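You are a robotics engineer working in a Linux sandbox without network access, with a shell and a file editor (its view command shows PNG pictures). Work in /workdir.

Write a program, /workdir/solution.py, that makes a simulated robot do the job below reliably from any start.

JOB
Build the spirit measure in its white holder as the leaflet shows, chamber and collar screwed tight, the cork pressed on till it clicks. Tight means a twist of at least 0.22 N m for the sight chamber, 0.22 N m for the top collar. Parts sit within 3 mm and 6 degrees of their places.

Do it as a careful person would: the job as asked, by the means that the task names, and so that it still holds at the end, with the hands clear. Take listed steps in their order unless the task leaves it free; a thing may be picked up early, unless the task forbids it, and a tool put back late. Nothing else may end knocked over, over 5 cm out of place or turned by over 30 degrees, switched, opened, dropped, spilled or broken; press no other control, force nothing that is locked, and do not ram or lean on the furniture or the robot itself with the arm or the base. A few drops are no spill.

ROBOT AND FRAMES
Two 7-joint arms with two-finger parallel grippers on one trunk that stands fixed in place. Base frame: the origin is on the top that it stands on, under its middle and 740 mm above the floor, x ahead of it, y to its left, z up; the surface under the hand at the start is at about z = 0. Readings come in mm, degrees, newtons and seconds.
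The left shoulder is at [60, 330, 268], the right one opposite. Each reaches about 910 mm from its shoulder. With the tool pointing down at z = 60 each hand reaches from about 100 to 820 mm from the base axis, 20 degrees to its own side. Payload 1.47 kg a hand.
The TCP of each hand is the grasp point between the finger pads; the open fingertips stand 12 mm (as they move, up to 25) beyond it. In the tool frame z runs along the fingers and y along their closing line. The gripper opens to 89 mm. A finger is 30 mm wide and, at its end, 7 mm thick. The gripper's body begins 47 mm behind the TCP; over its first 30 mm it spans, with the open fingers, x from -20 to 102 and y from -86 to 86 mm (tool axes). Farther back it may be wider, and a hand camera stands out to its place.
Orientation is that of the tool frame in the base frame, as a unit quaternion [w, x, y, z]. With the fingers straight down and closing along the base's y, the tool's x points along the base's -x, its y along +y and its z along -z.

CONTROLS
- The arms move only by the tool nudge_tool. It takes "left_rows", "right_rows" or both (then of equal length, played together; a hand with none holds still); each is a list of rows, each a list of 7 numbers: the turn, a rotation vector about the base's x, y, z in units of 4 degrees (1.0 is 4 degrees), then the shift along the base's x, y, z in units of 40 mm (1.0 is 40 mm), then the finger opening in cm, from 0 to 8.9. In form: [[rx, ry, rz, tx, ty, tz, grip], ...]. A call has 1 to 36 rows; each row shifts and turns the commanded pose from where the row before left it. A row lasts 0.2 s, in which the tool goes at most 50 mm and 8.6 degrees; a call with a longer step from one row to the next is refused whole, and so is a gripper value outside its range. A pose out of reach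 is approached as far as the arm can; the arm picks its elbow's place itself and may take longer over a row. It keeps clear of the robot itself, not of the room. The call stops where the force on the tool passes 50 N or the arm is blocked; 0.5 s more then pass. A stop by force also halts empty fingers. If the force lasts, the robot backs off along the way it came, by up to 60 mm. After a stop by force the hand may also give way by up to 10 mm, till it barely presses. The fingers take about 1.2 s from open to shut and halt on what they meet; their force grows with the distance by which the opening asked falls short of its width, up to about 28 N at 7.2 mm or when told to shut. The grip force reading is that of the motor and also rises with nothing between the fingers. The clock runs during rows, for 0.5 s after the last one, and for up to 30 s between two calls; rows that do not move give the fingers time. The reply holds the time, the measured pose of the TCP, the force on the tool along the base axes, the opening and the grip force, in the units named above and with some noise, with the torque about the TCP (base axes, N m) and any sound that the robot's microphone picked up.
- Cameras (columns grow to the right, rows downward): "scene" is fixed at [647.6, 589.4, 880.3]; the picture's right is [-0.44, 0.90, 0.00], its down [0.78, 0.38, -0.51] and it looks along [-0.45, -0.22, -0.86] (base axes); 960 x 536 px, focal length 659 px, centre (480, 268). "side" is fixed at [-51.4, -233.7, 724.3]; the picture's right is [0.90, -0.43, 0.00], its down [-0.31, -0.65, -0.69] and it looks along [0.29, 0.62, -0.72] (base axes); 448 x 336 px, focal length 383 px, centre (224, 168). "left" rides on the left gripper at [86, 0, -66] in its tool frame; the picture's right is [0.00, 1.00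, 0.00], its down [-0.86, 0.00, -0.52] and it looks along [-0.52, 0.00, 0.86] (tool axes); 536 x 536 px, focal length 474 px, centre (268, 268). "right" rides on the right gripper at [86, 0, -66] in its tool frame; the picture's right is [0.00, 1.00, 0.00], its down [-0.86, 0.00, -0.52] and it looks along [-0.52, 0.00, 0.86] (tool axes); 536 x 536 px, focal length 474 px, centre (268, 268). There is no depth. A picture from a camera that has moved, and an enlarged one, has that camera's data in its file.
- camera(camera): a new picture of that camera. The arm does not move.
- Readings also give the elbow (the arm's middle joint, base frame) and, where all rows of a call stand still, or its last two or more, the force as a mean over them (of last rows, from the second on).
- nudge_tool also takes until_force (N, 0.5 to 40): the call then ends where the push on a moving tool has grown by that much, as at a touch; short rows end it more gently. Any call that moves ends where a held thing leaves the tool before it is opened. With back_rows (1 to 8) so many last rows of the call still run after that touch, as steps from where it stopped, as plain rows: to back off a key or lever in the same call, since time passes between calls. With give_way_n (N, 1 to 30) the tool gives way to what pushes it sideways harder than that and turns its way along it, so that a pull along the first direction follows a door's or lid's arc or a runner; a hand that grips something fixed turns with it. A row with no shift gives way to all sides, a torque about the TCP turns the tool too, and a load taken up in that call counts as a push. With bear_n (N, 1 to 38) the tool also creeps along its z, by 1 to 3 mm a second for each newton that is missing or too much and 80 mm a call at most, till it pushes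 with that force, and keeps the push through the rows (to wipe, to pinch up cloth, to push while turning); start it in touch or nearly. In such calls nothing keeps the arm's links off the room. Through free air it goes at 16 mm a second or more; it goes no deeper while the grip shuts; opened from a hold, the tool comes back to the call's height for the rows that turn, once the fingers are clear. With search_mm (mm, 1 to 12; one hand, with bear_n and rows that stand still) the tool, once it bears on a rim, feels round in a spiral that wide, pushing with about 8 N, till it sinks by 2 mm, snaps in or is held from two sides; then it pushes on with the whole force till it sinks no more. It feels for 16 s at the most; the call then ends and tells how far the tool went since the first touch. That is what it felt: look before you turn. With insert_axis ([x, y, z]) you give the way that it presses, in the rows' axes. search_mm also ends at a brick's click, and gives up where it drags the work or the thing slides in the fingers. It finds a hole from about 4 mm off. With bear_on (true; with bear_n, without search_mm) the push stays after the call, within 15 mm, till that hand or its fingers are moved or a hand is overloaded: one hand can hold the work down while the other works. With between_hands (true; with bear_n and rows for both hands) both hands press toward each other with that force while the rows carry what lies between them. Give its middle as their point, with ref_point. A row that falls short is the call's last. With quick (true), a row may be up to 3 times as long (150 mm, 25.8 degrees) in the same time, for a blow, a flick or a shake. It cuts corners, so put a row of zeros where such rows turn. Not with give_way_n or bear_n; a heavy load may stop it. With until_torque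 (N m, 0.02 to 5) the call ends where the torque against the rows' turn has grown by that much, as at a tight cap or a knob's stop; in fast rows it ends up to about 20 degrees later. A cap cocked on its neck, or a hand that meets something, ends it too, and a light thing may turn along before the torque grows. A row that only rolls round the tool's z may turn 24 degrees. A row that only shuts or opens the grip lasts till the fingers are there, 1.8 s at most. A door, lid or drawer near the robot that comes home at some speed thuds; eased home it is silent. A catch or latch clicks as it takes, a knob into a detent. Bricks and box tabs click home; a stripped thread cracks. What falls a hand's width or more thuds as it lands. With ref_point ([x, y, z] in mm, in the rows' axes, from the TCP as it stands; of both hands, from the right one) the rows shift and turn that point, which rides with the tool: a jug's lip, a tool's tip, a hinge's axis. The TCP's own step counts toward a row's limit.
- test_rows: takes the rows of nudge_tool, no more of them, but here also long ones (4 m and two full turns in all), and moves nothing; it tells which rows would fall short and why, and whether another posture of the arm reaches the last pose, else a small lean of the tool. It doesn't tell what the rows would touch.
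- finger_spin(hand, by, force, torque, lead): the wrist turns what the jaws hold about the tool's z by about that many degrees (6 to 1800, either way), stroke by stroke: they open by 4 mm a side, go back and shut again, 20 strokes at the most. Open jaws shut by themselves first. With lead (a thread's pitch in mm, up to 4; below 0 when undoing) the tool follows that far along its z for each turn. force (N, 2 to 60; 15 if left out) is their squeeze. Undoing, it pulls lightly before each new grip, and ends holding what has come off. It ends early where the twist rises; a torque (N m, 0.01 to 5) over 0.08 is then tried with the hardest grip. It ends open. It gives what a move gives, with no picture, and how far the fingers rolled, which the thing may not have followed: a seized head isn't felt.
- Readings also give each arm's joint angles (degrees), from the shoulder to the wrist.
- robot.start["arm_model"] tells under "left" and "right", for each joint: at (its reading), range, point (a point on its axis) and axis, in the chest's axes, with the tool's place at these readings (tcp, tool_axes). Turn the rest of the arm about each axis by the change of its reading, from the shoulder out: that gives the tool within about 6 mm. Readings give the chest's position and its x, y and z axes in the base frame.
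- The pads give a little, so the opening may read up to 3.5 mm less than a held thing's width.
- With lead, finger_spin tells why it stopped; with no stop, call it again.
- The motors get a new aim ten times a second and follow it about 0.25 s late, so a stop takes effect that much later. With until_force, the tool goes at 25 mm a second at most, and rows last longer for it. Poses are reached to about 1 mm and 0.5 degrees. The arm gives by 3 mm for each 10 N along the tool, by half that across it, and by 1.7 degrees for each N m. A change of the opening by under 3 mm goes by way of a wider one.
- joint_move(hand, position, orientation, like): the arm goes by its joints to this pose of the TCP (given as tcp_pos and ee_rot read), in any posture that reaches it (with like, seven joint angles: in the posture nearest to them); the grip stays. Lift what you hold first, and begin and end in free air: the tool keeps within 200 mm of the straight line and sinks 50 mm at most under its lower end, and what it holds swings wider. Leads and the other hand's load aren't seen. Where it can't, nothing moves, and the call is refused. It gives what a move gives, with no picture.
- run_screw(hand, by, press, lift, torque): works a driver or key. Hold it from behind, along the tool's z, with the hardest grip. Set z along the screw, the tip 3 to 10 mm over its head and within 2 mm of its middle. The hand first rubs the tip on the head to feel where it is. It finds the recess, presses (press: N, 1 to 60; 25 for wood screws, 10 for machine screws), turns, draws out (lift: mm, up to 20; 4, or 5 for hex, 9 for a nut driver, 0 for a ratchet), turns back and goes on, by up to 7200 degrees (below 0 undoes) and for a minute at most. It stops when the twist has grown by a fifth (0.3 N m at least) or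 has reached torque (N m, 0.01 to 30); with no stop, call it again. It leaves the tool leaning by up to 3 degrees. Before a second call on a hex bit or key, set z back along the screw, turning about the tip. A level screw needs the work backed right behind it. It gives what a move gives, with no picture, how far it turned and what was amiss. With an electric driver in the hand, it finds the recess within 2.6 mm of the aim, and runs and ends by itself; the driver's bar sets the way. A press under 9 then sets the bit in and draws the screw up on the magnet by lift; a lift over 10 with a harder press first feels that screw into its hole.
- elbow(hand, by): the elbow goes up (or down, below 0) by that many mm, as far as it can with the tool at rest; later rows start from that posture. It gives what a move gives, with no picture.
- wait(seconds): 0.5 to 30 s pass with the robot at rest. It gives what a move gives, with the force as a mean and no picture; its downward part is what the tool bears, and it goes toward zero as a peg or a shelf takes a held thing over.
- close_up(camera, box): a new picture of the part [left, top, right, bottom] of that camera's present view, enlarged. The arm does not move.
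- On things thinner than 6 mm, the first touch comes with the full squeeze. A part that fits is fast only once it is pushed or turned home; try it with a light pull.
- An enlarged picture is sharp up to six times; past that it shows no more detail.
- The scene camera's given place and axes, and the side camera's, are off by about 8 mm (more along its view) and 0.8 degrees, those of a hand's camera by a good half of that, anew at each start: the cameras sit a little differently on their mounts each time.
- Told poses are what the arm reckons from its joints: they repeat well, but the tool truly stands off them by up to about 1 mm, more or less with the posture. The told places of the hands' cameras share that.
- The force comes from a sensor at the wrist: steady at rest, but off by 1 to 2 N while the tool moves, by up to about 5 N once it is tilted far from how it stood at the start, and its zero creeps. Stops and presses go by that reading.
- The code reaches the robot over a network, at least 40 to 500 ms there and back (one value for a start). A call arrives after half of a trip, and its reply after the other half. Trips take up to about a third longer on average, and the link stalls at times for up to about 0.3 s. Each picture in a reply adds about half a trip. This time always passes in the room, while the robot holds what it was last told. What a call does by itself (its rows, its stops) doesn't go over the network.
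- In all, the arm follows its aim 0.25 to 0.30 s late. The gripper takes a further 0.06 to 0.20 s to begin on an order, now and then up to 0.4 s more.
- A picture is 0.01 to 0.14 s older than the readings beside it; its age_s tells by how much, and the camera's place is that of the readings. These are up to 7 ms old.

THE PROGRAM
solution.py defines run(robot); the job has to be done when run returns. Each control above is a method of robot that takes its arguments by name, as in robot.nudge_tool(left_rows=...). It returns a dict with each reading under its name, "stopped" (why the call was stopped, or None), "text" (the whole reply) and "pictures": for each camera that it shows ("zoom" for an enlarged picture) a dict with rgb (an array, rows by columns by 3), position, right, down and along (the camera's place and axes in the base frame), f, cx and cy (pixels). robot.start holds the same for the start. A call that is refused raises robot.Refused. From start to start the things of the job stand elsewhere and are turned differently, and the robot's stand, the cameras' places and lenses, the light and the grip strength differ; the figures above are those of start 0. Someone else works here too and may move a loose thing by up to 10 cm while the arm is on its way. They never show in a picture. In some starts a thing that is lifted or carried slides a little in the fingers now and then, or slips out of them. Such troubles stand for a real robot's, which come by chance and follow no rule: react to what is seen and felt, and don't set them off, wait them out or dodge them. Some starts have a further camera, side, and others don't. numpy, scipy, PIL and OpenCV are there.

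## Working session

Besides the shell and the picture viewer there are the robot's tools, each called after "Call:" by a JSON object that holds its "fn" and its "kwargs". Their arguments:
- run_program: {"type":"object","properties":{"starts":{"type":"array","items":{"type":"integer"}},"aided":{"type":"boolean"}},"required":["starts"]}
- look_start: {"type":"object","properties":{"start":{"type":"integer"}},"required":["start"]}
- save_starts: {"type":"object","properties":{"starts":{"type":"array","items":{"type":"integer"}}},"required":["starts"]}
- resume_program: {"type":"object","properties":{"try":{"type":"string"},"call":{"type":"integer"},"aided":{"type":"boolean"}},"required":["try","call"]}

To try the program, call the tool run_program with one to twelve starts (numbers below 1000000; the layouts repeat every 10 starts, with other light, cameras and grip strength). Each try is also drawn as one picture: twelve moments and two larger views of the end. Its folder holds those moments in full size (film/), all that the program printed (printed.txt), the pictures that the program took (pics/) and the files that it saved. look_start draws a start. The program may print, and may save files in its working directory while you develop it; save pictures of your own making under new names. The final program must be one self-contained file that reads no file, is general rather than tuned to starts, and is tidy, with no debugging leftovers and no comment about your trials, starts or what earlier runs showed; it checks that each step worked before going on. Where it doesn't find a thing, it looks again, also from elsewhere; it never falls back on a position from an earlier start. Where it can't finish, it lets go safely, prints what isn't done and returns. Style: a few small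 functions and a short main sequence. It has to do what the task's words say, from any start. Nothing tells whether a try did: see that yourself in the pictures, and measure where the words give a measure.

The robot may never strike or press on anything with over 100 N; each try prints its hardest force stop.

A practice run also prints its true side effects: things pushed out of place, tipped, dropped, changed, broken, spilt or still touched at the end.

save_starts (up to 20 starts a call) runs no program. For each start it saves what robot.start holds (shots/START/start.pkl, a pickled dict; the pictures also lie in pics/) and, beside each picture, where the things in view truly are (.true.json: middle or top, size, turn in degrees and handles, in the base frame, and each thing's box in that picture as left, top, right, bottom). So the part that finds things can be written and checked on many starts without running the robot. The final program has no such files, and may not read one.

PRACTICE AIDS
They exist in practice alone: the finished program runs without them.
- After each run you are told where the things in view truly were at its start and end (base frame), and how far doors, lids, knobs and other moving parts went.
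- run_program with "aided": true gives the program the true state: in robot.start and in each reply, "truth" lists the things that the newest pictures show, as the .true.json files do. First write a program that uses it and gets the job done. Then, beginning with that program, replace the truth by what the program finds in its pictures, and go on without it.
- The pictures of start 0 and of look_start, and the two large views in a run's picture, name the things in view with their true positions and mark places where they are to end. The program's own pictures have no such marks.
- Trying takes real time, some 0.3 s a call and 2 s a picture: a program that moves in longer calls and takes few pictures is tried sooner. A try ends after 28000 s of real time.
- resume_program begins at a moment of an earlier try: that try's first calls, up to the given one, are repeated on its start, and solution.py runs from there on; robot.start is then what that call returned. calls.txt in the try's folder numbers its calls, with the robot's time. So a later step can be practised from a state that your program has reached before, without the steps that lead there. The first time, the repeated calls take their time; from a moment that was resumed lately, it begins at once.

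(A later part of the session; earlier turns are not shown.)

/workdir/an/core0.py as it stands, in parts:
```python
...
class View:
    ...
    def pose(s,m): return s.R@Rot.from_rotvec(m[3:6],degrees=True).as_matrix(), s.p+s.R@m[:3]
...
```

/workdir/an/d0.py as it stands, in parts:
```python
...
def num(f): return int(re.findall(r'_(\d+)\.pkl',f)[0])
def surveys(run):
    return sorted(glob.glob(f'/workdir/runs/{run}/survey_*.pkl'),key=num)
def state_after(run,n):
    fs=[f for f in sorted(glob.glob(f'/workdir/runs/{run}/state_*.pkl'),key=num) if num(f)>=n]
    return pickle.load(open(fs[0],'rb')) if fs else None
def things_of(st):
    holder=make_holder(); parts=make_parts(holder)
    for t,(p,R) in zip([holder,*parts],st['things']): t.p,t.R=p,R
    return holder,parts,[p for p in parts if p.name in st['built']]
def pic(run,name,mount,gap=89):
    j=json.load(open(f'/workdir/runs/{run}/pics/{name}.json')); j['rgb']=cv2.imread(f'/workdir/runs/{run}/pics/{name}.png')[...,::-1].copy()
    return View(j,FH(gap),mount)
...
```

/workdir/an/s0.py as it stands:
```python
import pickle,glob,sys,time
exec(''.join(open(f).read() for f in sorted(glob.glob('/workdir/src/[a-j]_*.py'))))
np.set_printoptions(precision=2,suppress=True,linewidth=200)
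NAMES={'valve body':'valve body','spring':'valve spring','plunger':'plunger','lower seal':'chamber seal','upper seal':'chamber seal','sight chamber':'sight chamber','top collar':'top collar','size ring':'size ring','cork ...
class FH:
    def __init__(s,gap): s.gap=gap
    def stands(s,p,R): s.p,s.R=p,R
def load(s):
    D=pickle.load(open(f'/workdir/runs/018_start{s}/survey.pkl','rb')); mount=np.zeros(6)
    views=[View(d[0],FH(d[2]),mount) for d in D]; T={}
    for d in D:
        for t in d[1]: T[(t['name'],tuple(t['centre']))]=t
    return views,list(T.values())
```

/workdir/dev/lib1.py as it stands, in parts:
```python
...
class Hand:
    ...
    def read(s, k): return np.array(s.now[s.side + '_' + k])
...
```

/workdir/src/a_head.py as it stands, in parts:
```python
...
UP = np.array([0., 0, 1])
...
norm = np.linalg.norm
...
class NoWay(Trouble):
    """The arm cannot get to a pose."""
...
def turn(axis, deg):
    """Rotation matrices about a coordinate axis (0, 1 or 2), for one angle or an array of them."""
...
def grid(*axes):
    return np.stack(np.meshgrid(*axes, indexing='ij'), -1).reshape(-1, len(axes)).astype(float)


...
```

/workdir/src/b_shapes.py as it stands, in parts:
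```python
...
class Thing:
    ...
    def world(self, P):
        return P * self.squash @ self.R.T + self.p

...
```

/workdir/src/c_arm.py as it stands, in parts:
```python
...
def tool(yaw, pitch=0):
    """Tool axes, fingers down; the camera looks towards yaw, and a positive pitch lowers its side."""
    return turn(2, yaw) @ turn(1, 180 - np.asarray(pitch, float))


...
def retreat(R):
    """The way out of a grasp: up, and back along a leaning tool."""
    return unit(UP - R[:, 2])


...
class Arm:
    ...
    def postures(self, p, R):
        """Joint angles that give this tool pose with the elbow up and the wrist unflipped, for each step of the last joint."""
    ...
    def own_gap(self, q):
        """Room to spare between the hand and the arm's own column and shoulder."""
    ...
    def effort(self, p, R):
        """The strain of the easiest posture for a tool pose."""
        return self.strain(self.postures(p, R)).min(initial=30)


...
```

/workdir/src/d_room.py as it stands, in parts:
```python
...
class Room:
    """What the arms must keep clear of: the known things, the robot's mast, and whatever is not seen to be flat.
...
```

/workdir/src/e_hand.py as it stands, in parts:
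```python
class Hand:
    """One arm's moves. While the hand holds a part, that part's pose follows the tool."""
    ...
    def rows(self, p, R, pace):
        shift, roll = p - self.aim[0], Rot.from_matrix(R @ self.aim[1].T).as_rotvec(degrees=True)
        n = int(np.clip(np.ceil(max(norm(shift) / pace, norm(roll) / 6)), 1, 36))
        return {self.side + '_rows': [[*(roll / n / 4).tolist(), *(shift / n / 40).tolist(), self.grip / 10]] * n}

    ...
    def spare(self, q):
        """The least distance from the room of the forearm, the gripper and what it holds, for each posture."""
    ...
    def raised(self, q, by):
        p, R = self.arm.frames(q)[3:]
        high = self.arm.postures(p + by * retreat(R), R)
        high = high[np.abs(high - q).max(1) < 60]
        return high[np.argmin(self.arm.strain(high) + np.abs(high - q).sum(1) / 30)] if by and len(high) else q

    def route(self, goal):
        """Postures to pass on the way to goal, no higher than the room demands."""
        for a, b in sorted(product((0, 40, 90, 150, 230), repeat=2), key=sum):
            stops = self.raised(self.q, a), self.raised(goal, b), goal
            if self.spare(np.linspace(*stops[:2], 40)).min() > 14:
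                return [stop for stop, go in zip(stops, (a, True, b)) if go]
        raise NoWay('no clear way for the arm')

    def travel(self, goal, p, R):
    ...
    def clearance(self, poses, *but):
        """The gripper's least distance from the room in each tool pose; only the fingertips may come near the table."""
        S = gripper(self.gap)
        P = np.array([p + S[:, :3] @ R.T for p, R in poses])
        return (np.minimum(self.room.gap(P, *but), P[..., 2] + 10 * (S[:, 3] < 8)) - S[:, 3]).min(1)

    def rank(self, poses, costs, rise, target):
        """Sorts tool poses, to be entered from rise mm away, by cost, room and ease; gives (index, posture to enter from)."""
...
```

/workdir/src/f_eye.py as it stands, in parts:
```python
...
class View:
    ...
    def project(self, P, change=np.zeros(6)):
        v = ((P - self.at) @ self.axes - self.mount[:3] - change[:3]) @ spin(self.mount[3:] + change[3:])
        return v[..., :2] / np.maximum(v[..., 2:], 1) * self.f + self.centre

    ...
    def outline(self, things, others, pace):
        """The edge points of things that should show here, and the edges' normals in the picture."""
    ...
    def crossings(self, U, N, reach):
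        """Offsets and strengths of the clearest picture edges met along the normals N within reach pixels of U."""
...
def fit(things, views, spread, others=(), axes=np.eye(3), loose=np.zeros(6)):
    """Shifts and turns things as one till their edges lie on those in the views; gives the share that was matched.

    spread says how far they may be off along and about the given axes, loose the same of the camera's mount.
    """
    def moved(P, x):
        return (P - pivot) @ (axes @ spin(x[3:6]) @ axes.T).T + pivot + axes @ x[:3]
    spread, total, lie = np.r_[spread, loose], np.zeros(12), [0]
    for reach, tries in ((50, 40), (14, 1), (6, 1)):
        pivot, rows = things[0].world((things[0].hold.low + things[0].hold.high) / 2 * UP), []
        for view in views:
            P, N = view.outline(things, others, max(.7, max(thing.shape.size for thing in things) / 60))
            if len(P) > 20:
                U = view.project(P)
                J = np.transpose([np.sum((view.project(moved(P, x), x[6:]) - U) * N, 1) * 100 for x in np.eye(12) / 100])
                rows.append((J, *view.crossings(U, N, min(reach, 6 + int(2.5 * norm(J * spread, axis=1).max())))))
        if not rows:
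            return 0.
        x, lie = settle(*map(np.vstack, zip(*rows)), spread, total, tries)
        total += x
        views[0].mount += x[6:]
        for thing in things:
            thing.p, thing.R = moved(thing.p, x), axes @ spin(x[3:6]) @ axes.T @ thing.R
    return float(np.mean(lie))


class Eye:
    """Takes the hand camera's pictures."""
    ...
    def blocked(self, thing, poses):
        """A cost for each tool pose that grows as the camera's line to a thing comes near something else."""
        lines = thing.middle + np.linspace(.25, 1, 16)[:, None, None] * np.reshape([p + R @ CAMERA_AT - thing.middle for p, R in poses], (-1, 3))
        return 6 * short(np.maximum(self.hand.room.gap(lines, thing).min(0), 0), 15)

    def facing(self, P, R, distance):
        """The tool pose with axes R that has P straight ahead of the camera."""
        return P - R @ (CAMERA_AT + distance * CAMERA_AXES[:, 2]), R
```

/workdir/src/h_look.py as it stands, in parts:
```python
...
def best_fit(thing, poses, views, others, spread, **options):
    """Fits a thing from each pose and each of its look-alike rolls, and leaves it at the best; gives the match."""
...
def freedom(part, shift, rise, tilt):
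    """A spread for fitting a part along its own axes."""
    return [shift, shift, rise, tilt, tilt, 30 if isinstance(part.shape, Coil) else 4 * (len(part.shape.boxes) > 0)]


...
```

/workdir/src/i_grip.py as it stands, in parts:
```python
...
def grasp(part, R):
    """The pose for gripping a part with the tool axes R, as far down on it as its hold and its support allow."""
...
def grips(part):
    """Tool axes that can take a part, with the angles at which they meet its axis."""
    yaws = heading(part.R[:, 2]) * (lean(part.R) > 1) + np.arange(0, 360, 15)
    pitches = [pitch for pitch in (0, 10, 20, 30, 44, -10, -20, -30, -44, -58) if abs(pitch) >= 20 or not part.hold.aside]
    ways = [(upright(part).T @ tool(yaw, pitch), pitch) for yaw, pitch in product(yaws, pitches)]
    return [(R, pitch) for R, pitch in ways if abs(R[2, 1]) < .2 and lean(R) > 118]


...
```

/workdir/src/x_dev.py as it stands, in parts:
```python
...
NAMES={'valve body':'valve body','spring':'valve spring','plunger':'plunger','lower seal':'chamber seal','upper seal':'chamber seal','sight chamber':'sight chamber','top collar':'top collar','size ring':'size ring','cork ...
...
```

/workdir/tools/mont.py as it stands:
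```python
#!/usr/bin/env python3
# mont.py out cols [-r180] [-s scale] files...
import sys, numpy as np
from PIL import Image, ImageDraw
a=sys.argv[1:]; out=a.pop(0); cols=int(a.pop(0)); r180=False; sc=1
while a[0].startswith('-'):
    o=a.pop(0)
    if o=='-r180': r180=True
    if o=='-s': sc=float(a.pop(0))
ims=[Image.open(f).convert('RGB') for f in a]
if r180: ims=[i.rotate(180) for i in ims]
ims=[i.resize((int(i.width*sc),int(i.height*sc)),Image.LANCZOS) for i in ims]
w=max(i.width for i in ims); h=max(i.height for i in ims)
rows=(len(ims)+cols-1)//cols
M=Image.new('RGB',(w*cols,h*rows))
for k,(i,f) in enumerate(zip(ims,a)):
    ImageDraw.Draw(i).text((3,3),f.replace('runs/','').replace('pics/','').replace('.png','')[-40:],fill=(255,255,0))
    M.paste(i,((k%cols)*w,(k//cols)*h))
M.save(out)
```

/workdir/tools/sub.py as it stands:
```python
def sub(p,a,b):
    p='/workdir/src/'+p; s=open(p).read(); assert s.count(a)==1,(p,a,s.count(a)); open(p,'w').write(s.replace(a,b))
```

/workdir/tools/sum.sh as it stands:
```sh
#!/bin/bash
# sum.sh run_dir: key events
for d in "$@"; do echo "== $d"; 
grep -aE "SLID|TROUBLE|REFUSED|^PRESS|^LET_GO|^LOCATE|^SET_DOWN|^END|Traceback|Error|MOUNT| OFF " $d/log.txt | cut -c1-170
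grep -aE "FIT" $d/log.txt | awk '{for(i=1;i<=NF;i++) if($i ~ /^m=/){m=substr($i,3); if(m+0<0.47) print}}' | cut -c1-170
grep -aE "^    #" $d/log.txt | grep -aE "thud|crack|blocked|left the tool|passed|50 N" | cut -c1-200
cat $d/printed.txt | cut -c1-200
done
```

```bash
cd /workdir; tools/sum.sh runs/031_start10[0-3] runs/031_start106; grep -a "spring" runs/031_start107/log.txt | head -8 | cut -c1-220; ls runs/031_start107/state*; grep -a END runs/031_start107/log.txt
```

```text
== runs/031_start100
LOCATE holder call 2 t=5 real=4
  MOUNT [ 26. 671. 727.  -1. -27. -40.]
  TROUBLE in pick: the valve body is no longer where it was
  TROUBLE in add: the valve body is no longer where it was
LET_GO  call 93 t=169 real=230
LOCATE holder call 94 t=171 real=232
  SLID spring [ 2.2 -0.5  0.7] 0.0
  SLID lower seal [1.9 0.7 0.6] 0.4
  SLID lower seal [ 1.8  0.6 -0.1] 9.5
  SLID lower seal [ 1.2  0.6 -0.2] 19.4
  SLID lower seal [ 3.9  0.9 -3.9] 19.6
  SLID lower seal [1.2 0.5 0.9] 5.9
  SLID lower seal [ 0.8 -0.8  0.2] 9.7
  SLID lower seal [ 0.9 -0.9  0.4] 11.1
  SLID lower seal [ 1.9 -0.8 -1.2] 3.0
  SLID upper seal [0.7 0.4 6.2] 0.8
  SLID upper seal [ 1.2 -0.6  0.1] 7.9
  SLID upper seal [ 1.6 -0.8  1. ] 0.5
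  SLID top collar [2.  0.  0.8] 0.2
  SLID cork [-1.5  0.8  1. ] 0.7
  SLID cork [ 2.2 -0.6 -0.3] 0.1
END t=799 real=1119 calls=412 mem=562
  FIT pick valve body v23 m=0.07 p=[115.6 199.9   0.2] d=[-0.1 -0.   0.2] lean=0.0 yaw=19 ERR=[48.6 31.9  0.2] tilt=0
  FIT seen_on_measure[0.14,0.14,0.14,0.16,0.16,0.14,0.14,0.14,0.16,0.15,0.14,0.15] valve body v24 m=0.16 p=[305.2 351.3  15.7] d=[-0.9  0.2  9.7] lean=3.2 yaw=1 ERR=[239.
  FIT inspect[0.06,0.06,0.07,0.06,0.07,0.07,0.07,0.07] valve body v26 m=0.07 p=[111.4 198.9  -2.6] d=[-4.2 -0.9 -2.8] lean=3.7 yaw=-75 ERR=[41.6 21.7 -2.9] tilt=0
  FIT check_grip lower seal v57 m=0.40 p=[307.  351.4  56.4] d=[-0.   0.   0.1] lean=10.5 yaw=-91 ERR=[ 2.1 -0.1 -3.6] tilt=25
  FIT pick lower seal v62 m=0.45 p=[306.4 350.2  58.8] d=[-0.7 -1.  -0.5] lean=28.0 yaw=113 ERR=[ 0.8 -0.5 -1.5] tilt=24
  FIT sight_base valve body v76 m=0.45 p=[306.6 351.2   5.8] d=[ 0.3  0.1 -0.2] lean=1.0 yaw=-0 ERR=[ 0.9 -0.3 -0.1] tilt=0
    #241 403s nudge  p=[305.3 345.4  68.1] lean=26 yaw=-90 gap=39.2 g=4.6 F=[-0.7 -0.6  0.1]  stopped in row 12 (left hand): the held thing left the tool; the commanded pose is now the  
Setback: the valve body is no longer where it was
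t=799 real=1119 calls=412
== runs/031_start101
LOCATE holder call 2 t=5 real=5
  MOUNT [ 413. -222. -448.    0.   13.   12.]
  SLID lower seal [ 0.7 -0.6  5.9] 1.6
  SLID upper seal [ 2.1 -0.4 -0.1] 0.4
  SLID upper seal [ 1.  -0.5  0.7] 5.8
  SLID upper seal [ 1.5 -0.3 -0.4] 6.4
END t=622 real=967 calls=315 mem=555
  FIT check_grip lower seal v48 m=0.45 p=[306.9 451.3  46.8] d=[-0.  0.  0.] lean=1.0 yaw=165 ERR=[0.9 0.3 0.8] tilt=0
t=622 real=967 calls=315
== runs/031_start102
LOCATE holder call 3 t=6 real=6
  MOUNT [ 199.   41. -443.   25.   39.  -21.]
  TROUBLE in pick: the lower seal is not seen in the fingers
  TROUBLE in add: the lower seal is not seen in the fingers
LET_GO  call 171 t=281 real=384
LOCATE holder call 173 t=283 real=387
  SLID lower seal [ 1.8 -0.2  0.1] 10.9
  SLID lower seal [ 0.9 -0.2 -0.4] 6.3
  SLID upper seal [ 1.5 -0.5 -3.8] 1.7
  SLID upper seal [-0.7 -0.2  1.7] 4.2
  SLID upper seal [-0.  -0.7  5.9] 1.2
  TROUBLE in pick: the top collar is no longer where it was
  TROUBLE in add: the top collar is no longer where it was
LET_GO  call 303 t=552 real=785
LOCATE holder call 304 t=554 real=787
END t=820 real=1116 calls=431 mem=561
  FIT check_grip lower seal v42 m=0.07 p=[235.4 633.9 103.1] d=[ 0. -0.  0.] lean=1.7 yaw=-135 ERR=[ 1.5  2.  85.1] tilt=0
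  FIT check_grip lower seal v43 m=0.08 p=[235.2 633.5  97.5] d=[ 0.  -0.  -0.1] lean=6.3 yaw=-135 ERR=[ 1.4  1.7 79.4] tilt=0
  FIT check_grip lower seal v44 m=0.04 p=[234.4 633.6 140. ] d=[ 0.1 -0.  -0. ] lean=0.1 yaw=-135 ERR=[  0.5   1.6 122. ] tilt=0
  FIT check_grip lower seal v45 m=0.05 p=[234.8 633.3 134.8] d=[-0.  -0.1 -0.1] lean=0.3 yaw=-135 ERR=[  0.8   1.3 116.8] tilt=0
  FIT seen_on_measure[0.43,0.3,0.39,0.37,0.31,0.36,0.31,0.29,0.42] lower seal v46 m=0.42 p=[305.5 403.   44.8] d=[-1.   1.3 -1.2] lean=15.6 yaw=180 ERR=[  72.  -149.6   2
  FIT pick top collar v81 m=0.08 p=[250.8 316.4  -0.1] d=[-1.3 -1.6 -0.1] lean=0.0 yaw=0 ERR=[63.8 30.4 -0.1] tilt=0
  FIT seen_on_measure[0.17,0.11,0.16] top collar v82 m=0.16 p=[306.6 402.1 108.2] d=[1.  0.9 0.2] lean=6.6 yaw=29 ERR=[119.  113.1 108. ] tilt=0
  FIT inspect[0.06,0.06] top collar v88 m=0.06 p=[249.6 315.7   1.3] d=[-1.3 -0.7  1.4] lean=1.6 yaw=-0 ERR=[62.7 29.   1.3] tilt=0
Setback: the lower seal is not seen in the fingers
Setback: the top collar is no longer where it was
t=820 real=1116 calls=431
== runs/031_start103
LOCATE holder call 3 t=6 real=6
  MOUNT [-389. -267.  576.   39.   44.   24.]
LET_GO  call 168 t=321 real=405
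LOCATE holder call 169 t=324 real=407
  SLID plunger [ 1.3 -0.7 -1.8] 0.8
END t=908 real=1121 calls=423 mem=591
  FIT inspect[0.41,0.41] plunger v13 m=0.41 p=[366.1 476.7  -0.6] d=[ 0.1  0.7 -0.6] lean=0.4 yaw=-0 ERR=[ 0.2 -0.1 -0.6] tilt=0
  FIT inspect[0.16,0.16,0.17] plunger v15 m=0.17 p=[340.9 353.4   5. ] d=[-1.1 -0.3 -4. ] lean=91.1 yaw=-88 ERR=[-25.9 -98.6 -20.5] tilt=0
  FIT inspect[0.14,0.16,0.17] plunger v17 m=0.17 p=[339.5 389.1   3.2] d=[ -0.5 -43.1  -5.8] lean=92.6 yaw=-89 ERR=[-27.3 -62.9 -23. ] tilt=0
  FIT inspect[0.16,0.16] plunger v19 m=0.16 p=[342.5 327.4   7.9] d=[ 0.5 -0.3 -1.1] lean=86.8 yaw=91 ERR=[ -24.1 -124.6  -15.8] tilt=0
  FIT inspect[0.14,0.16] plunger v21 m=0.16 p=[180.2 -13.3   1.3] d=[0.2 0.7 1.3] lean=4.6 yaw=0 ERR=[-185.  -492.1    1.2] tilt=0
  FIT inspect[0.19,0.19] plunger v23 m=0.19 p=[341.6 403.5   9.1] d=[ 1.6 -4.2  0.1] lean=89.2 yaw=90 ERR=[-24.4 -48.5 -15.6] tilt=0
  FIT inspect[0.19,0.12,0.14,0.17] sight chamber v29 m=0.17 p=[346.3 220.    1.4] d=[-5.7  0.   1.4] lean=5.3 yaw=0 ERR=[172.9 229.3   1.3] tilt=0
  FIT inspect[0.13,0.11,0.15,0.17] sight chamber v31 m=0.17 p=[263.5 196.9  16.9] d=[-16.5 -13.1  10.9] lean=83.1 yaw=-0 ERR=[121.3 206.9 -13. ] tilt=0
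  FIT inspect[0.12,0.15,0.15,0.15] sight chamber v33 m=0.15 p=[346.3 182.9  22.4] d=[ 30.3 -15.1  16.4] lean=90.0 yaw=61 ERR=[136.5 197.1 -11.6] tilt=0
  FIT inspect[0.17,0.17,0.12,0.17] sight chamber v35 m=0.17 p=[328.9 185.5  24.4] d=[  6.9 -69.2  -0.8] lean=85.5 yaw=90 ERR=[153.  230.4  -7. ] tilt=0
  FIT inspect[0.12,0.12,0.11,0.12] sight chamber v37 m=0.12 p=[333.6 209.9  25.3] d=[ 1.2 -0.5  0.1] lean=90.0 yaw=-143 ERR=[148.6 253.6  -8.7] tilt=0
  FIT seen_on_measure[0.19,0.13,0.19] plunger v53 m=0.19 p=[303.5 196.8  57.7] d=[-0.6 -1.5 -0. ] lean=2.6 yaw=75 ERR=[ -61.5 -280.8   57.7] tilt=0
  FIT inspect[0.46,0.46] plunger v57 m=0.46 p=[365.9 477.3  -3.1] d=[-0.1  1.3 -3.1] lean=1.2 yaw=0 ERR=[-0.3  0.8 -3.1] tilt=0
  FIT inspect[0.14,0.17,0.17] plunger v59 m=0.17 p=[342.3 397.7  10.7] d=[ 0.3 47.9  1.7] lean=92.8 yaw=90 ERR=[ -24.  -104.3  -15.5] tilt=0
  FIT inspect[0.14,0.13,0.13] plunger v61 m=0.13 p=[341.6 411.2   9.9] d=[ 1.6 -2.5  0.9] lean=86.1 yaw=91 ERR=[-24.9 -40.8 -13.5] tilt=0
  FIT inspect[0.17,0.16,0.19] plunger v63 m=0.19 p=[191.5 411.7   6.2] d=[ 5.5  1.4 -2.8] lean=88.2 yaw=-90 ERR=[-174.5  -90.3  -18.1] tilt=0
  FIT inspect[0.16,0.17] plunger v65 m=0.17 p=[342.1 390.9  10.1] d=[2.1 1.2 1.1] lean=87.3 yaw=90 ERR=[-24.  -61.1 -13.7] tilt=0
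  FIT inspect[0.13,0.18,0.16,0.2] plunger v67 m=0.20 p=[340.2 195.6   9.6] d=[  2.2 -14.4   3.6] lean=85.3 yaw=96 ERR=[ -25.3 -256.5  -13.4] tilt=0
Setback: the plunger was not found
t=908 real=1121 calls=423
== runs/031_start106
LOCATE holder call 2 t=4 real=4
  MOUNT [ -55. -376.  129.   19.  -28.   64.]
  SLID lower seal [ 0.5 -0.9 -0.3] 6.5
  SLID upper seal [ 1.9 -0.5 -0.6] 5.0
END t=668 real=956 calls=318 mem=549
t=668 real=956 calls=318
  SEARCH spring [(0.29, 240, 416, 90), (0.22, 218, 274, 90), (0.21, 262, 308, 0), (0.18, 228, -246, 90)]
  FIT inspect[0.58,0.59,0.59,0.39,0.41,0.42,0.5,0.59,0.58,0.57,0.42,0.42,0.22,0.23,0.23,0.22,0.23,0.21,0.58,0.58,0.44,0.4,0.44,0.58] spring v21 m=0.58 p=[227.4 415.9   7. ] d=[-25.8  -0.1  -0.5] lean=89.9 yaw=89 ERR=[ 0.
ADD spring call 111 t=197 real=288
PICK spring call 111 t=197 real=288
  TROUBLE in pick: the spring cannot be reached
  TROUBLE in add: the spring cannot be reached
REVIEW spring call 143 t=243 real=341
  FIT seen_on_measure[0.39,0.37,0.3,0.33,0.38,0.36,0.32,0.29,0.33,0.32,0.3,0.32,0.38,0.38,0.39,0.37,0.37,0.38] spring v29 m=0.39 p=[304.4 398.1  47.2] d=[-1.4 -1.6 -4.4] lean=7.6 yaw=123 ERR=[ 66.1 -17.2  53.1] tilt=90
runs/031_start107/state_111.pkl
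runs/031_start107/state_113.pkl
runs/031_start107/state_149.pkl
runs/031_start107/state_151.pkl
runs/031_start107/state_179.pkl
runs/031_start107/state_181.pkl
runs/031_start107/state_2.pkl
runs/031_start107/state_221.pkl
runs/031_start107/state_223.pkl
runs/031_start107/state_264.pkl
runs/031_start107/state_266.pkl
runs/031_start107/state_296.pkl
runs/031_start107/state_298.pkl
runs/031_start107/state_341.pkl
runs/031_start107/state_343.pkl
runs/031_start107/state_381.pkl
runs/031_start107/state_383.pkl
runs/031_start107/state_413.pkl
runs/031_start107/state_415.pkl
runs/031_start107/state_450.pkl
runs/031_start107/state_87.pkl
END t=843 real=1105 calls=452 mem=558
```

```bash
cd /workdir; cat >> an/d0.py <<'E'
class FakeRobot:
    def __init__(s): s.start=pickle.load(open('/workdir/shots/0/start.pkl','rb'))
def scene(run,call):
    st=pickle.load(open(f'/workdir/runs/{run}/state_{call}.pkl','rb')); holder,parts,built=things_of(st); room=Room([holder,*parts])
    room.inland=np.float64(st['inland']); room.bare=st['bare']; hand=Hand(FakeRobot(),'left',room); eye=Eye(hand); eye.mount[:]=st['mount']
    return eye,holder,parts,built
E
cat > an/d7.py <<'E'
exec(open('/workdir/an/d0.py').read())
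eye,holder,parts,built=scene('031_start107',111); hand=eye.hand; part=parts[1]; hand.gap=part.hold.opening
for flip in (0,1):
    if flip: part.p,part.R=part.world(UP*26),part.R@turn(0,180)
    print('axis',part.R[:,2])
    for R,pitch in grips(part):
        p,_=grasp(part,R); c=hand.clearance([(p+k*85*retreat(R),R) for k in (0,.12,.3,.6,1)],part); q=hand.arm.postures(p,R)
        print(pitch,R[:,2],R[:,0],p,c,len(q),hand.arm.own_gap(q).max(initial=-99).round(),round(hand.arm.effort(p,R),1))
E
OMP_NUM_THREADS=1 python3 an/d7.py; python3 tools/mont.py /tmp/m.png 4 -s 0.8 runs/031_start103/v013.jpg runs/031_start103/v014.jpg runs/031_start103/v057.jpg runs/031_start103/v058.jpg runs/031_start102/v046.jpg runs/031_start102/v047.jpg runs/031_start103/chart_*.png; grep -a -B12 -A2 "TROUBLE in pick: the lower" runs/031_start102/log.txt | cut -c1-190
```

```text
axis [ 1.   -0.01  0.  ]
30 [-0.87  0.01 -0.5 ] [-0.5   0.    0.87] [257.08 415.71  25.53] [-26.64 -18.76  -7.78  -4.3   10.29] 25 131.0 0.7
44 [-0.72  0.01 -0.7 ] [-0.7   0.01  0.72] [256.14 415.72  28.  ] [-16.28  -6.89  -1.     3.79  16.77] 13 113.0 0.8
-30 [-0.87  0.01 -0.5 ] [ 0.5  -0.   -0.87] [257.08 415.71  25.53] [-29.65 -20.81  -7.78  -4.3  -13.08] 33 131.0 0.0
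-44 [-0.72  0.01 -0.7 ] [ 0.7  -0.01 -0.72] [256.14 415.72  28.  ] [-16.28  -6.89  -1.     3.75  13.29] 21 130.0 0.0
-58 [-0.53  0.   -0.85] [ 0.85 -0.01 -0.53] [253.85 415.74  29.12] [-3.55  6.13  9.15 12.56 23.35] 2 128.0 0.2
axis [-1.    0.01 -0.  ]
30 [ 0.87 -0.01 -0.5 ] [ 0.5  -0.    0.87] [223.74 415.98  25.5 ] [11.47 20.3  33.55 42.34 57.39] 0 -99.0 30.0
44 [ 0.72 -0.01 -0.69] [ 0.69 -0.01  0.72] [224.67 415.97  27.98] [11.51 20.89 34.97 58.44 76.88] 0 -99.0 30.0
-30 [ 0.87 -0.01 -0.5 ] [-0.5   0.   -0.87] [223.74 415.98  25.5 ] [-30.01 -21.18  -7.93  14.14  31.61] 0 -99.0 30.0
-44 [ 0.72 -0.01 -0.69] [-0.69  0.01 -0.72] [224.67 415.97  27.98] [ 0.8  10.18 23.72 37.28 52.31] 0 -99.0 30.0
-58 [ 0.53 -0.   -0.85] [-0.85  0.01 -0.53] [226.96 415.95  29.12] [11.57 21.37 36.08 53.06 71.41] 0 -99.0 30.0
PICK lower seal call 160 t=264 real=365
    #161 266s nudge  p=[317.2 404.7 180.2] lean=19 yaw=-165 gap=53.9 g=0.0 F=[0.1 0.3 0.3]    
    #162 268s joint  p=[236.1 632.1 121.3] lean=0 yaw=-135 gap=53.9 g=0.0 F=[0.4 0.1 0.2] q=[-59 -13  -1 150   0  43 -15]   
    #164 273s nudge 5 p=[234.8 632.7  52.7] lean=0 yaw=-135 gap=53.9 g=0.1 F=[-0.2  0.5  0.2]    
  FIT pick lower seal v41 m=0.73 p=[234.6 632.7  17.4] d=[-0.6 -0.2 -0.6] lean=0.0 yaw=0 ERR=[-0.4  0.7 -0.6] tilt=0
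    #166 274s nudge  p=[234.6 632.7  48.3] lean=0 yaw=-135 gap=53.9 g=0.1 F=[ 0.2  0.2 -0.2]    
    #167 276s nudge 4 p=[234.9 632.6  36.4] lean=0 yaw=-135 gap=53.9 g=0.1 F=[0.6 0.2 0.3]    
    #168 278s nudge  p=[234.9 632.6  36.5] lean=0 yaw=-135 gap=37.5 g=4.1 F=[ 0.6 -0.2  0.8]    
    #169 279s nudge  p=[235.  633.   50.1] lean=0 yaw=-135 gap=38.1 g=1.1 F=[0.1 0.  0.1]    
    #170 281s nudge  p=[234.3 632.3 120.2] lean=0 yaw=-135 gap=37.5 g=0.1 F=[0.4 0.8 0. ]    
  FIT check_grip lower seal v42 m=0.07 p=[235.4 633.9 103.1] d=[ 0. -0.  0.] lean=1.7 yaw=-135 ERR=[ 1.5  2.  85.1] tilt=0
  FIT check_grip lower seal v43 m=0.08 p=[235.2 633.5  97.5] d=[ 0.  -0.  -0.1] lean=6.3 yaw=-135 ERR=[ 1.4  1.7 79.4] tilt=0
  TROUBLE in pick: the lower seal is not seen in the fingers
  TROUBLE in add: the lower seal is not seen in the fingers
LET_GO  call 171 t=281 real=384
```

View /tmp/m.png

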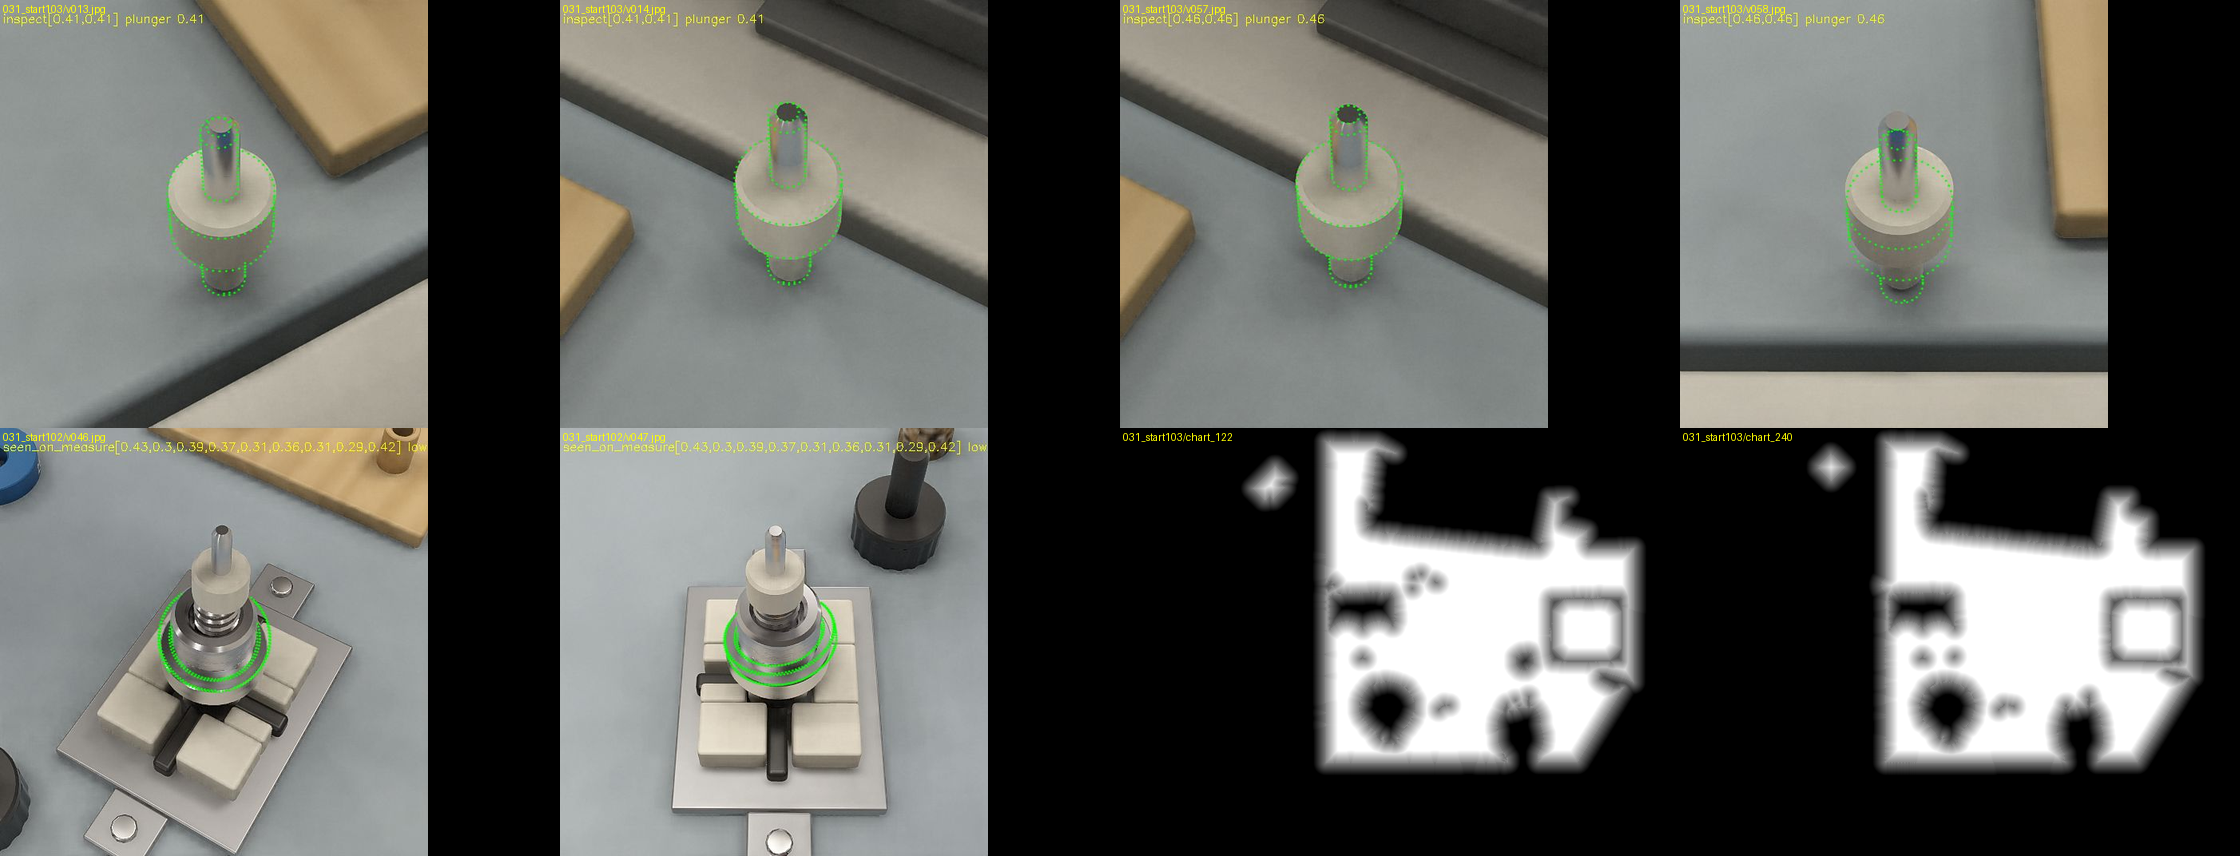

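```bash
cd /workdir; grep -a -A8 "SEARCH sight" runs/031_start103/log.txt | cut -c1-200 | head -24; cat > an/d8.py <<'E'
exec(open('/workdir/an/d0.py').read())
eye,holder,parts,built=scene('031_start103',122); hand=eye.hand; part=parts[4]; part.p,part.R=np.array([174.,-12,0]),np.eye(3)
hand.q=np.array([20.,-20,0,150,0,60,0])
ways=grid(range(0,360,30),(0,-20,20),(0,70,160)); poses=[eye.facing(part.middle,tool(y,p),210+f) for y,p,f in ways]
r=hand.rank(poses,np.abs(ways[:,1])/12+ways[:,2]/14+eye.blocked(part,poses),0,None)
for i,q in r[:12]:
    try: ok=len(hand.route(q))
    except NoWay: ok=None
    print(ways[i],poses[i][0],q.round(),hand.spare(q[None]),ok)
E
OMP_NUM_THREADS=1 python3 an/d8.py
```

```text
  SEARCH sight chamber [(0.4, 174, -12, 0), (0.19, 352, 220, 0), (0.19, 280, 210, 0), (0.18, 316, 198, 0)]
    #96 194s joint  p=[185.5 133.  138.9] lean=10 yaw=-14 gap=88.8 g=0.0 F=[-0.3  0.   0.1] q=[  62  -35   -8  162    0   62 -138]   
    #97 196s joint  p=[333.2 208.7 146.9] lean=0 yaw=30 gap=88.8 g=0.1 F=[-0.4 -0.2  0.2] q=[  27  -28   -3  157   -2   51 -124]   
    #99 200s joint  p=[371.6 208.4 146.6] lean=0 yaw=150 gap=88.8 g=0.1 F=[-0.3 -0.2  0.1] q=[ 25 -20  -4 151  -2  49  -7]   
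  FIT inspect[0.19,0.12,0.14,0.17] sight chamber v29 m=0.17 p=[346.3 220.    1.4] d=[-5.7  0.   1.4] lean=5.3 yaw=0 ERR=[172.9 229.3   1.3] tilt=0
    #101 204s joint  p=[299.5 198.6 153. ] lean=0 yaw=150 gap=88.8 g=0.1 F=[-0.1  0.2 -0.1] q=[ 28 -35   1 161   1  54  -2]   
    #103 208s joint  p=[280.4 232.8 153. ] lean=0 yaw=-90 gap=88.8 g=0.1 F=[-0.3  0.   0.1] q=[ 22 -44   2 166   2  58 112]   
  FIT inspect[0.13,0.11,0.15,0.17] sight chamber v31 m=0.17 p=[263.5 196.9  16.9] d=[-16.5 -13.1  10.9] lean=83.1 yaw=-0 ERR=[121.3 206.9 -13. ] tilt=0
    #105 211s joint  p=[315.9 221.1 153. ] lean=0 yaw=-90 gap=88.8 g=0.1 F=[-0.4 -0.1  0.2] q=[ 21 -34   2 160   2  54 112]   
--
  SEARCH sight chamber [(0.39, 174, -12, 0), (0.23, 334, 218, 0), (0.23, 328, 238, 0), (0.2, 328, 180, 0)]
    #236 454s joint  p=[197.5 -11.2 146.3] lean=0 yaw=180 gap=88.5 g=0.1 F=[-0.2 -0.1 -0.1] q=[ 61 -13   7 145   2  48  67]   
    #238 458s joint  p=[176.6 -17.9 147. ] lean=0 yaw=105 gap=88.5 g=0.1 F=[-0.2  0.  -0.1] q=[ 69 -13   2 145   0  48  -4]   
    #239 460s joint  p=[154.6 -22.6 146.7] lean=0 yaw=30 gap=88.5 g=0.1 F=[-0.2  0.3 -0.1] q=[ 74 -14   1 146   0  48 -75]   
  FIT inspect[0.54,0.24,0.11,0.54] sight chamber v69 m=0.54 p=[175.1 -12.8   0.2] d=[ 1.1 -0.8  0.2] lean=0.2 yaw=-0 ERR=[-0.8 -1.7  0.2] tilt=0
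ADD plunger call 240 t=460 real=566
PICK plunger call 240 t=460 real=566
    #241 464s nudge  p=[154.6 -22.7 146.6] lean=0 yaw=30 gap=33.2 g=0.1 F=[-0.2  0.1 -0.1]    
    #242 467s joint  p=[380.7 183.6 137.3] lean=0 yaw=120 gap=33.2 g=0.1 F=[-0.5  0.1 -0.2] q=[ 29 -15  -4 149  -2  46 -34]   
[120.   0.   0.] [185.28 -31.54 146.78] [ 71. -10.  -1. 142.  -0.  48.  11.] [60.56] 1
[90.  0.  0.] [174.   -34.56 146.78] [ 75. -10.  -2. 142.  -0.  48. -17.] [51.53] 1
[150.   0.   0.] [193.54 -23.28 146.78] [ 68. -11.   1. 143.   0.  48.  39.] [68.04] 1
[60.  0.  0.] [162.72 -31.54 146.78] [ 69. -11.   5. 143.   1.  48. -47.] [41.44] 1
[180.   0.   0.] [196.56 -12.   146.78] [ 63. -13.   5. 145.   2.  48.  67.] [69.69] 1
[30.  0.  0.] [154.46 -23.28 146.78] [ 75. -13.   0. 145.   0.  48. -75.] [38.85] 1
[210.   0.   0.] [193.54  -0.72 146.78] [ 64. -15.   4. 147.   1.  48.  97.] [69.69] 1
[240.   0.   0.] [185.28   7.54 146.78] [ 69. -17.  -1. 149.  -0.  48. 129.] [69.69] 1
[330.   0.   0.] [154.46  -0.72 146.78] [  71.  -18.    3.  149.    1.   48. -137.] [34.99] 1
[270.   0.   0.] [174.    10.56 146.78] [ 49. -20.  21. 150.   9.  49. 153.] [49.98] 1
[0. 0. 0.] [151.44 -12.   146.78] [  75.  -16.    0.  148.    0.   48. -105.] [10.59] None
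[300.   0.   0.] [162.72   7.54 146.78] [ 110.  -24.  -38.  150.  -18.   51. -153.] [53.19] 1
```

```bash
cd /workdir; grep -a -B6 "SEARCH sight" runs/031_start103/log.txt | cut -c1-200 | head -7; cat > /tmp/p1.py <<'E'
exec(open('/workdir/tools/sub.py').read())
sub('e_hand.py','''        """Postures to pass on the way to goal, no higher than the room demands."""
        for a, b in sorted(product((0, 40, 90, 150, 230), repeat=2), key=sum):
            stops = self.raised(self.q, a), self.raised(goal, b), goal
            if self.spare(np.linspace(*stops[:2], 40)).min() > 14:
                return [stop for stop, go in zip(stops, (a, True, b)) if go]
        raise NoWay('no clear way for the arm')
''','''        """Postures to pass on the way to goal: no higher than the room demands, and over the open middle if need be."""
        middle = np.r_[np.clip((self.q[0] + goal[0]) / 2, -50, 25), -15, 0, 110, 0, 85, (self.q[6] + goal[6]) / 2]
        for detour, (a, b) in product(([], [middle]), sorted(product((0, 40, 90, 150, 230), repeat=2), key=sum)):
            stops = [self.raised(self.q, a), *detour, self.raised(goal, b)]
            if all(self.spare(np.linspace(*leg, 40)).min() > 14 for leg in zip(stops, stops[1:])):
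                return stops[not a:] + [goal] * (b > 0)
        raise NoWay('no clear way for the arm')
''')
E
cp src/e_hand.py /tmp/e_hand_old.py; q=$(grep -a -B6 "SEARCH sight" runs/031_start103/log.txt | head -7 | grep -a joint | tail -1 | sed 's/.*q=\[//; s/\].*//' | awk '{$1=$1; gsub(/ /,","); print}'); sed -i "s/hand.q=np.array(.*/hand.q=np.array([$q],float)/" an/d8.py; OMP_NUM_THREADS=1 python3 an/d8.py | head -4; python3 /tmp/p1.py;  OMP_NUM_THREADS=1 python3 an/d8.py | head -4
```

```text
  FIT inspect[0.53,0.46,0.5,0.47,0.23,0.21,0.21,0.2,0.17,0.18,0.19,0.19,0.53,0.47,0.5,0.47] valve body v25 m=0.53 p=[365.  239.9  -0.2] d=[ 1.  -0.1 -0.2] lean=0.2 yaw=-13 ERR=[ 0.2 -1.4 -0.2] tilt=0
  SEARCH top collar [(0.47, 36, 178, 0), (0.15, 250, 566, 0), (0.15, 174, -12, 0), (0.14, 196, 772, 112)]
    #91 179s joint  p=[ 88.  148.  117.8] lean=20 yaw=150 gap=88.8 g=0.0 F=[ 0.2 -0.1  0.1] q=[ 66 -38   1 168  14  67  30]   
    #93 183s joint  p=[ 64.5 153.9 127.4] lean=20 yaw=45 gap=88.8 g=0.1 F=[0.1 0.  0. ] q=[ 81 -40  -6 167   7  70 -61]   
    #94 186s joint  p=[ 44.8 162.3 133.5] lean=20 yaw=-60 gap=88.8 g=0.1 F=[0.1 0.  0.1] q=[  98  -43  -14  167    0   73 -151]   
  FIT inspect[0.57,0.19,0.19,0.57] top collar v27 m=0.57 p=[ 35.9 177.9  -0.1] d=[-0.1 -0.1 -0.1] lean=1.0 yaw=-0 ERR=[-0.7 -0.8 -0.1] tilt=0
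  SEARCH sight chamber [(0.4, 174, -12, 0), (0.19, 352, 220, 0), (0.19, 280, 210, 0), (0.18, 316, 198, 0)]
[330.   0.   0.] [154.46  -0.72 146.78] [  77.  -18.   -3.  149.   -1.   48. -135.] [34.99] None
[30.  0.  0.] [154.46 -23.28 146.78] [ 83. -14.  -8. 145.  -2.  48. -73.] [41.49] None
[60.  0.  0.] [162.72 -31.54 146.78] [ 78. -11.  -4. 144.  -1.  48. -45.] [44.09] None
[90.  0.  0.] [174.   -34.56 146.78] [ 75. -10.  -2. 142.  -0.  48. -17.] [51.53] None
[330.   0.   0.] [154.46  -0.72 146.78] [  77.  -18.   -3.  149.   -1.   48. -135.] [34.99] 2
[30.  0.  0.] [154.46 -23.28 146.78] [ 83. -14.  -8. 145.  -2.  48. -73.] [41.49] 2
[60.  0.  0.] [162.72 -31.54 146.78] [ 78. -11.  -4. 144.  -1.  48. -45.] [44.09] 2
[90.  0.  0.] [174.   -34.56 146.78] [ 75. -10.  -2. 142.  -0.  48. -17.] [51.53] 2
```

```bash
cd /workdir; cat > /tmp/p1.py <<'E'
exec(open('/workdir/tools/sub.py').read())
sub('f_eye.py','''    spread says how far they may be off along and about the given axes, loose the same of the camera's mount.
    """''','''    spread says how far they may be off along and about the given axes, loose the same of the camera's mount.
    Of several views each may also drift a little, as the arm stands off its told pose.
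    """''')
sub('f_eye.py','''    spread, total, lie = np.r_[spread, loose], np.zeros(12), [0]
''','''    spread = np.r_[spread, loose, np.full(2 * len(views), .35 * (len(views) > 1))]
    total, lie = np.zeros(len(spread)), [0]
''')
sub('f_eye.py','''        for view in views:
            P, N = view.outline(things, others, max(.7, max(thing.shape.size for thing in things) / 60))
            if len(P) > 20:
                U = view.project(P)
                J = np.transpose([np.sum((view.project(moved(P, x), x[6:]) - U) * N, 1) * 100 for x in np.eye(12) / 100])
                rows.append((J, *view.crossings(U, N, min(reach, 6 + int(2.5 * norm(J * spread, axis=1).max())))))
''','''        for view, which in zip(views, np.eye(len(views))):
            P, N = view.outline(things, others, max(.7, max(thing.shape.size for thing in things) / 60))
            if len(P) > 20:
                U, drift = view.project(P), np.kron(which, N) * view.f / norm(pivot - view.eye)
                J = np.c_[np.transpose([np.sum((view.project(moved(P, x), x[6:]) - U) * N, 1) * 100 for x in np.eye(12) / 100]), drift]
                U = U + N * (drift @ total[12:, None])
                rows.append((J, *view.crossings(U, N, min(reach, 6 + int(2.5 * norm(J * spread, axis=1).max())))))
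''')
sub('f_eye.py','''views[0].mount += x[6:]''','''views[0].mount += x[6:12]''')
E
cat > an/d9.py <<'E'
exec(open('/workdir/an/d0.py').read())
def views_near(run,c,size):
    out=[]
    for f in sorted(glob.glob(f'/workdir/runs/{run}/pics/*_zoom.json')):
        j=json.load(open(f)); v=c-np.array(j['position']); z=v@j['along']; u=np.array([v@j['right'],v@j['down']])/z*j['f']+[j['cx'],j['cy']]
        if z>190 and np.abs(u-268).max()<90 and abs(536/(j['f']/z)/(size+22)-1)<.25: out.append(os.path.basename(f)[:-5])
    return out
for run in sys.argv[1:]:
    f=surveys(run)[0]; D=pickle.load(open(f,'rb')); st=state_after(run,num(f)); holder,parts,_=things_of(st); line=[]
    for part in parts:
        T=[np.array(t['centre']) for t in D['truth'] if t['name']==NAMES[part.name]]
        if part.p is None:
            part.p,part.R=T[0]-[0,0,part.shape.height/2],np.eye(3)
        names=views_near(run,part.middle,part.shape.size)[:2]
        if len(names)<2: continue
        views=[pic(run,n,st['mount'].copy()) for n in names]; p0=part.p
        m=best_fit(part,[(part.p+[1,-1,0],part.R)],views,[holder],freedom(part,3,3,5))
        c=part.world((part.shape.rims.max(0)+part.shape.rims.min(0))/2); e=min((c-t for t in T),key=norm)
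        line.append(f'{part.name[:5]} {m:.2f} {np.round(e,1)}')
    print(run,' | '.join(line),flush=True)
E
OMP_NUM_THREADS=1 python3 an/d9.py 031_start103 031_start100 031_start102; python3 /tmp/p1.py; OMP_NUM_THREADS=1 python3 an/d9.py 031_start103 031_start100 031_start102
```

```text
031_start103 valve 0.53 [ 0.2 -1.4 -0.2] | sprin 0.57 [ 0.2 -1.  -0.6] | plung 0.41 [ 0.2 -0.1 -0.6] | lower 0.59 [-0.5 -0.9 -0.2] | sight 0.51 [-0.9 -1.5 -0.4] | upper 0.55 [ 0.3 -0.6 -0.3] | top c 0.57 [-0.7 -0.8 -0.1] | size  0.64 [-0.2 -1.4 -1. ] | cork 0.48 [-0.6 -1.6 -0.5]
031_start100 valve 0.67 [ 0.7  0.  -0.3] | sprin 0.57 [ 0.3  1.6 -0.2] | plung 0.68 [ 0.7  1.4 -0.1] | lower 0.69 [ 1.5  0.9 -0.1] | sight 0.51 [1.5 0.8 0.1] | upper 0.67 [ 0.9  1.1 -0.2] | top c 0.72 [ 0.8 -0.6  0.1] | size  0.79 [ 1.   0.8 -0.7] | cork 0.62 [ 1.3  1.1 -0.1]
031_start102 valve 0.61 [1.3 0.4 0. ] | sprin 0.65 [ 0.5  1.4 -0.2] | plung 0.73 [ 0.6  1.5 -0.1] | lower 0.78 [ 0.2  0.9 -0.1] | sight 0.63 [ 1.1 -0.  -0.2] | upper 0.74 [ 0.5  0.9 -0.1] | top c 0.71 [0.2 1.1 0.4] | size  0.65 [ 0.6  1.9 -0.7] | cork 0.72 [ 0.6  0.7 -0.1]
031_start103 valve 0.63 [ 0.2 -1.2 -0.1] | sprin 0.59 [ 0.3 -1.2 -0.1] | plung 0.68 [ 0.3 -0.2 -0.1] | lower 0.77 [-0.7 -0.8 -0.6] | sight 0.58 [-0.7 -1.7 -0.1] | upper 0.77 [ 0.3 -0.7 -0.5] | top c 0.71 [-0.7 -1.   0.1] | size  0.79 [-0.3 -1.6 -0.4] | cork 0.70 [-0.3 -1.3 -0.2]
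031_start100 valve 0.67 [ 0.4  0.1 -0.5] | sprin 0.63 [0.3 1.7 0.3] | plung 0.72 [0.7 1.4 0.2] | lower 0.79 [ 1.5  0.7 -0.9] | sight 0.63 [ 1.4  1.1 -0.2] | upper 0.78 [ 1.1  1.2 -0.9] | top c 0.73 [ 0.8 -0.6 -0.2] | size  0.80 [ 0.8  0.8 -0.9] | cork 0.72 [ 1.2  1.1 -0.1]
031_start102 valve 0.65 [ 1.3  0.4 -0.2] | sprin 0.68 [0.3 1.4 0.4] | plung 0.79 [0.7 1.5 0.3] | lower 0.79 [ 0.2  0.8 -0.3] | sight 0.66 [ 1.   0.  -0.2] | upper 0.78 [ 0.4  1.  -0.4] | top c 0.73 [-0.1  1.  -0.1] | size  0.82 [ 0.5  1.8 -0.8] | cork 0.76 [ 0.4  0.7 -0.2]
```

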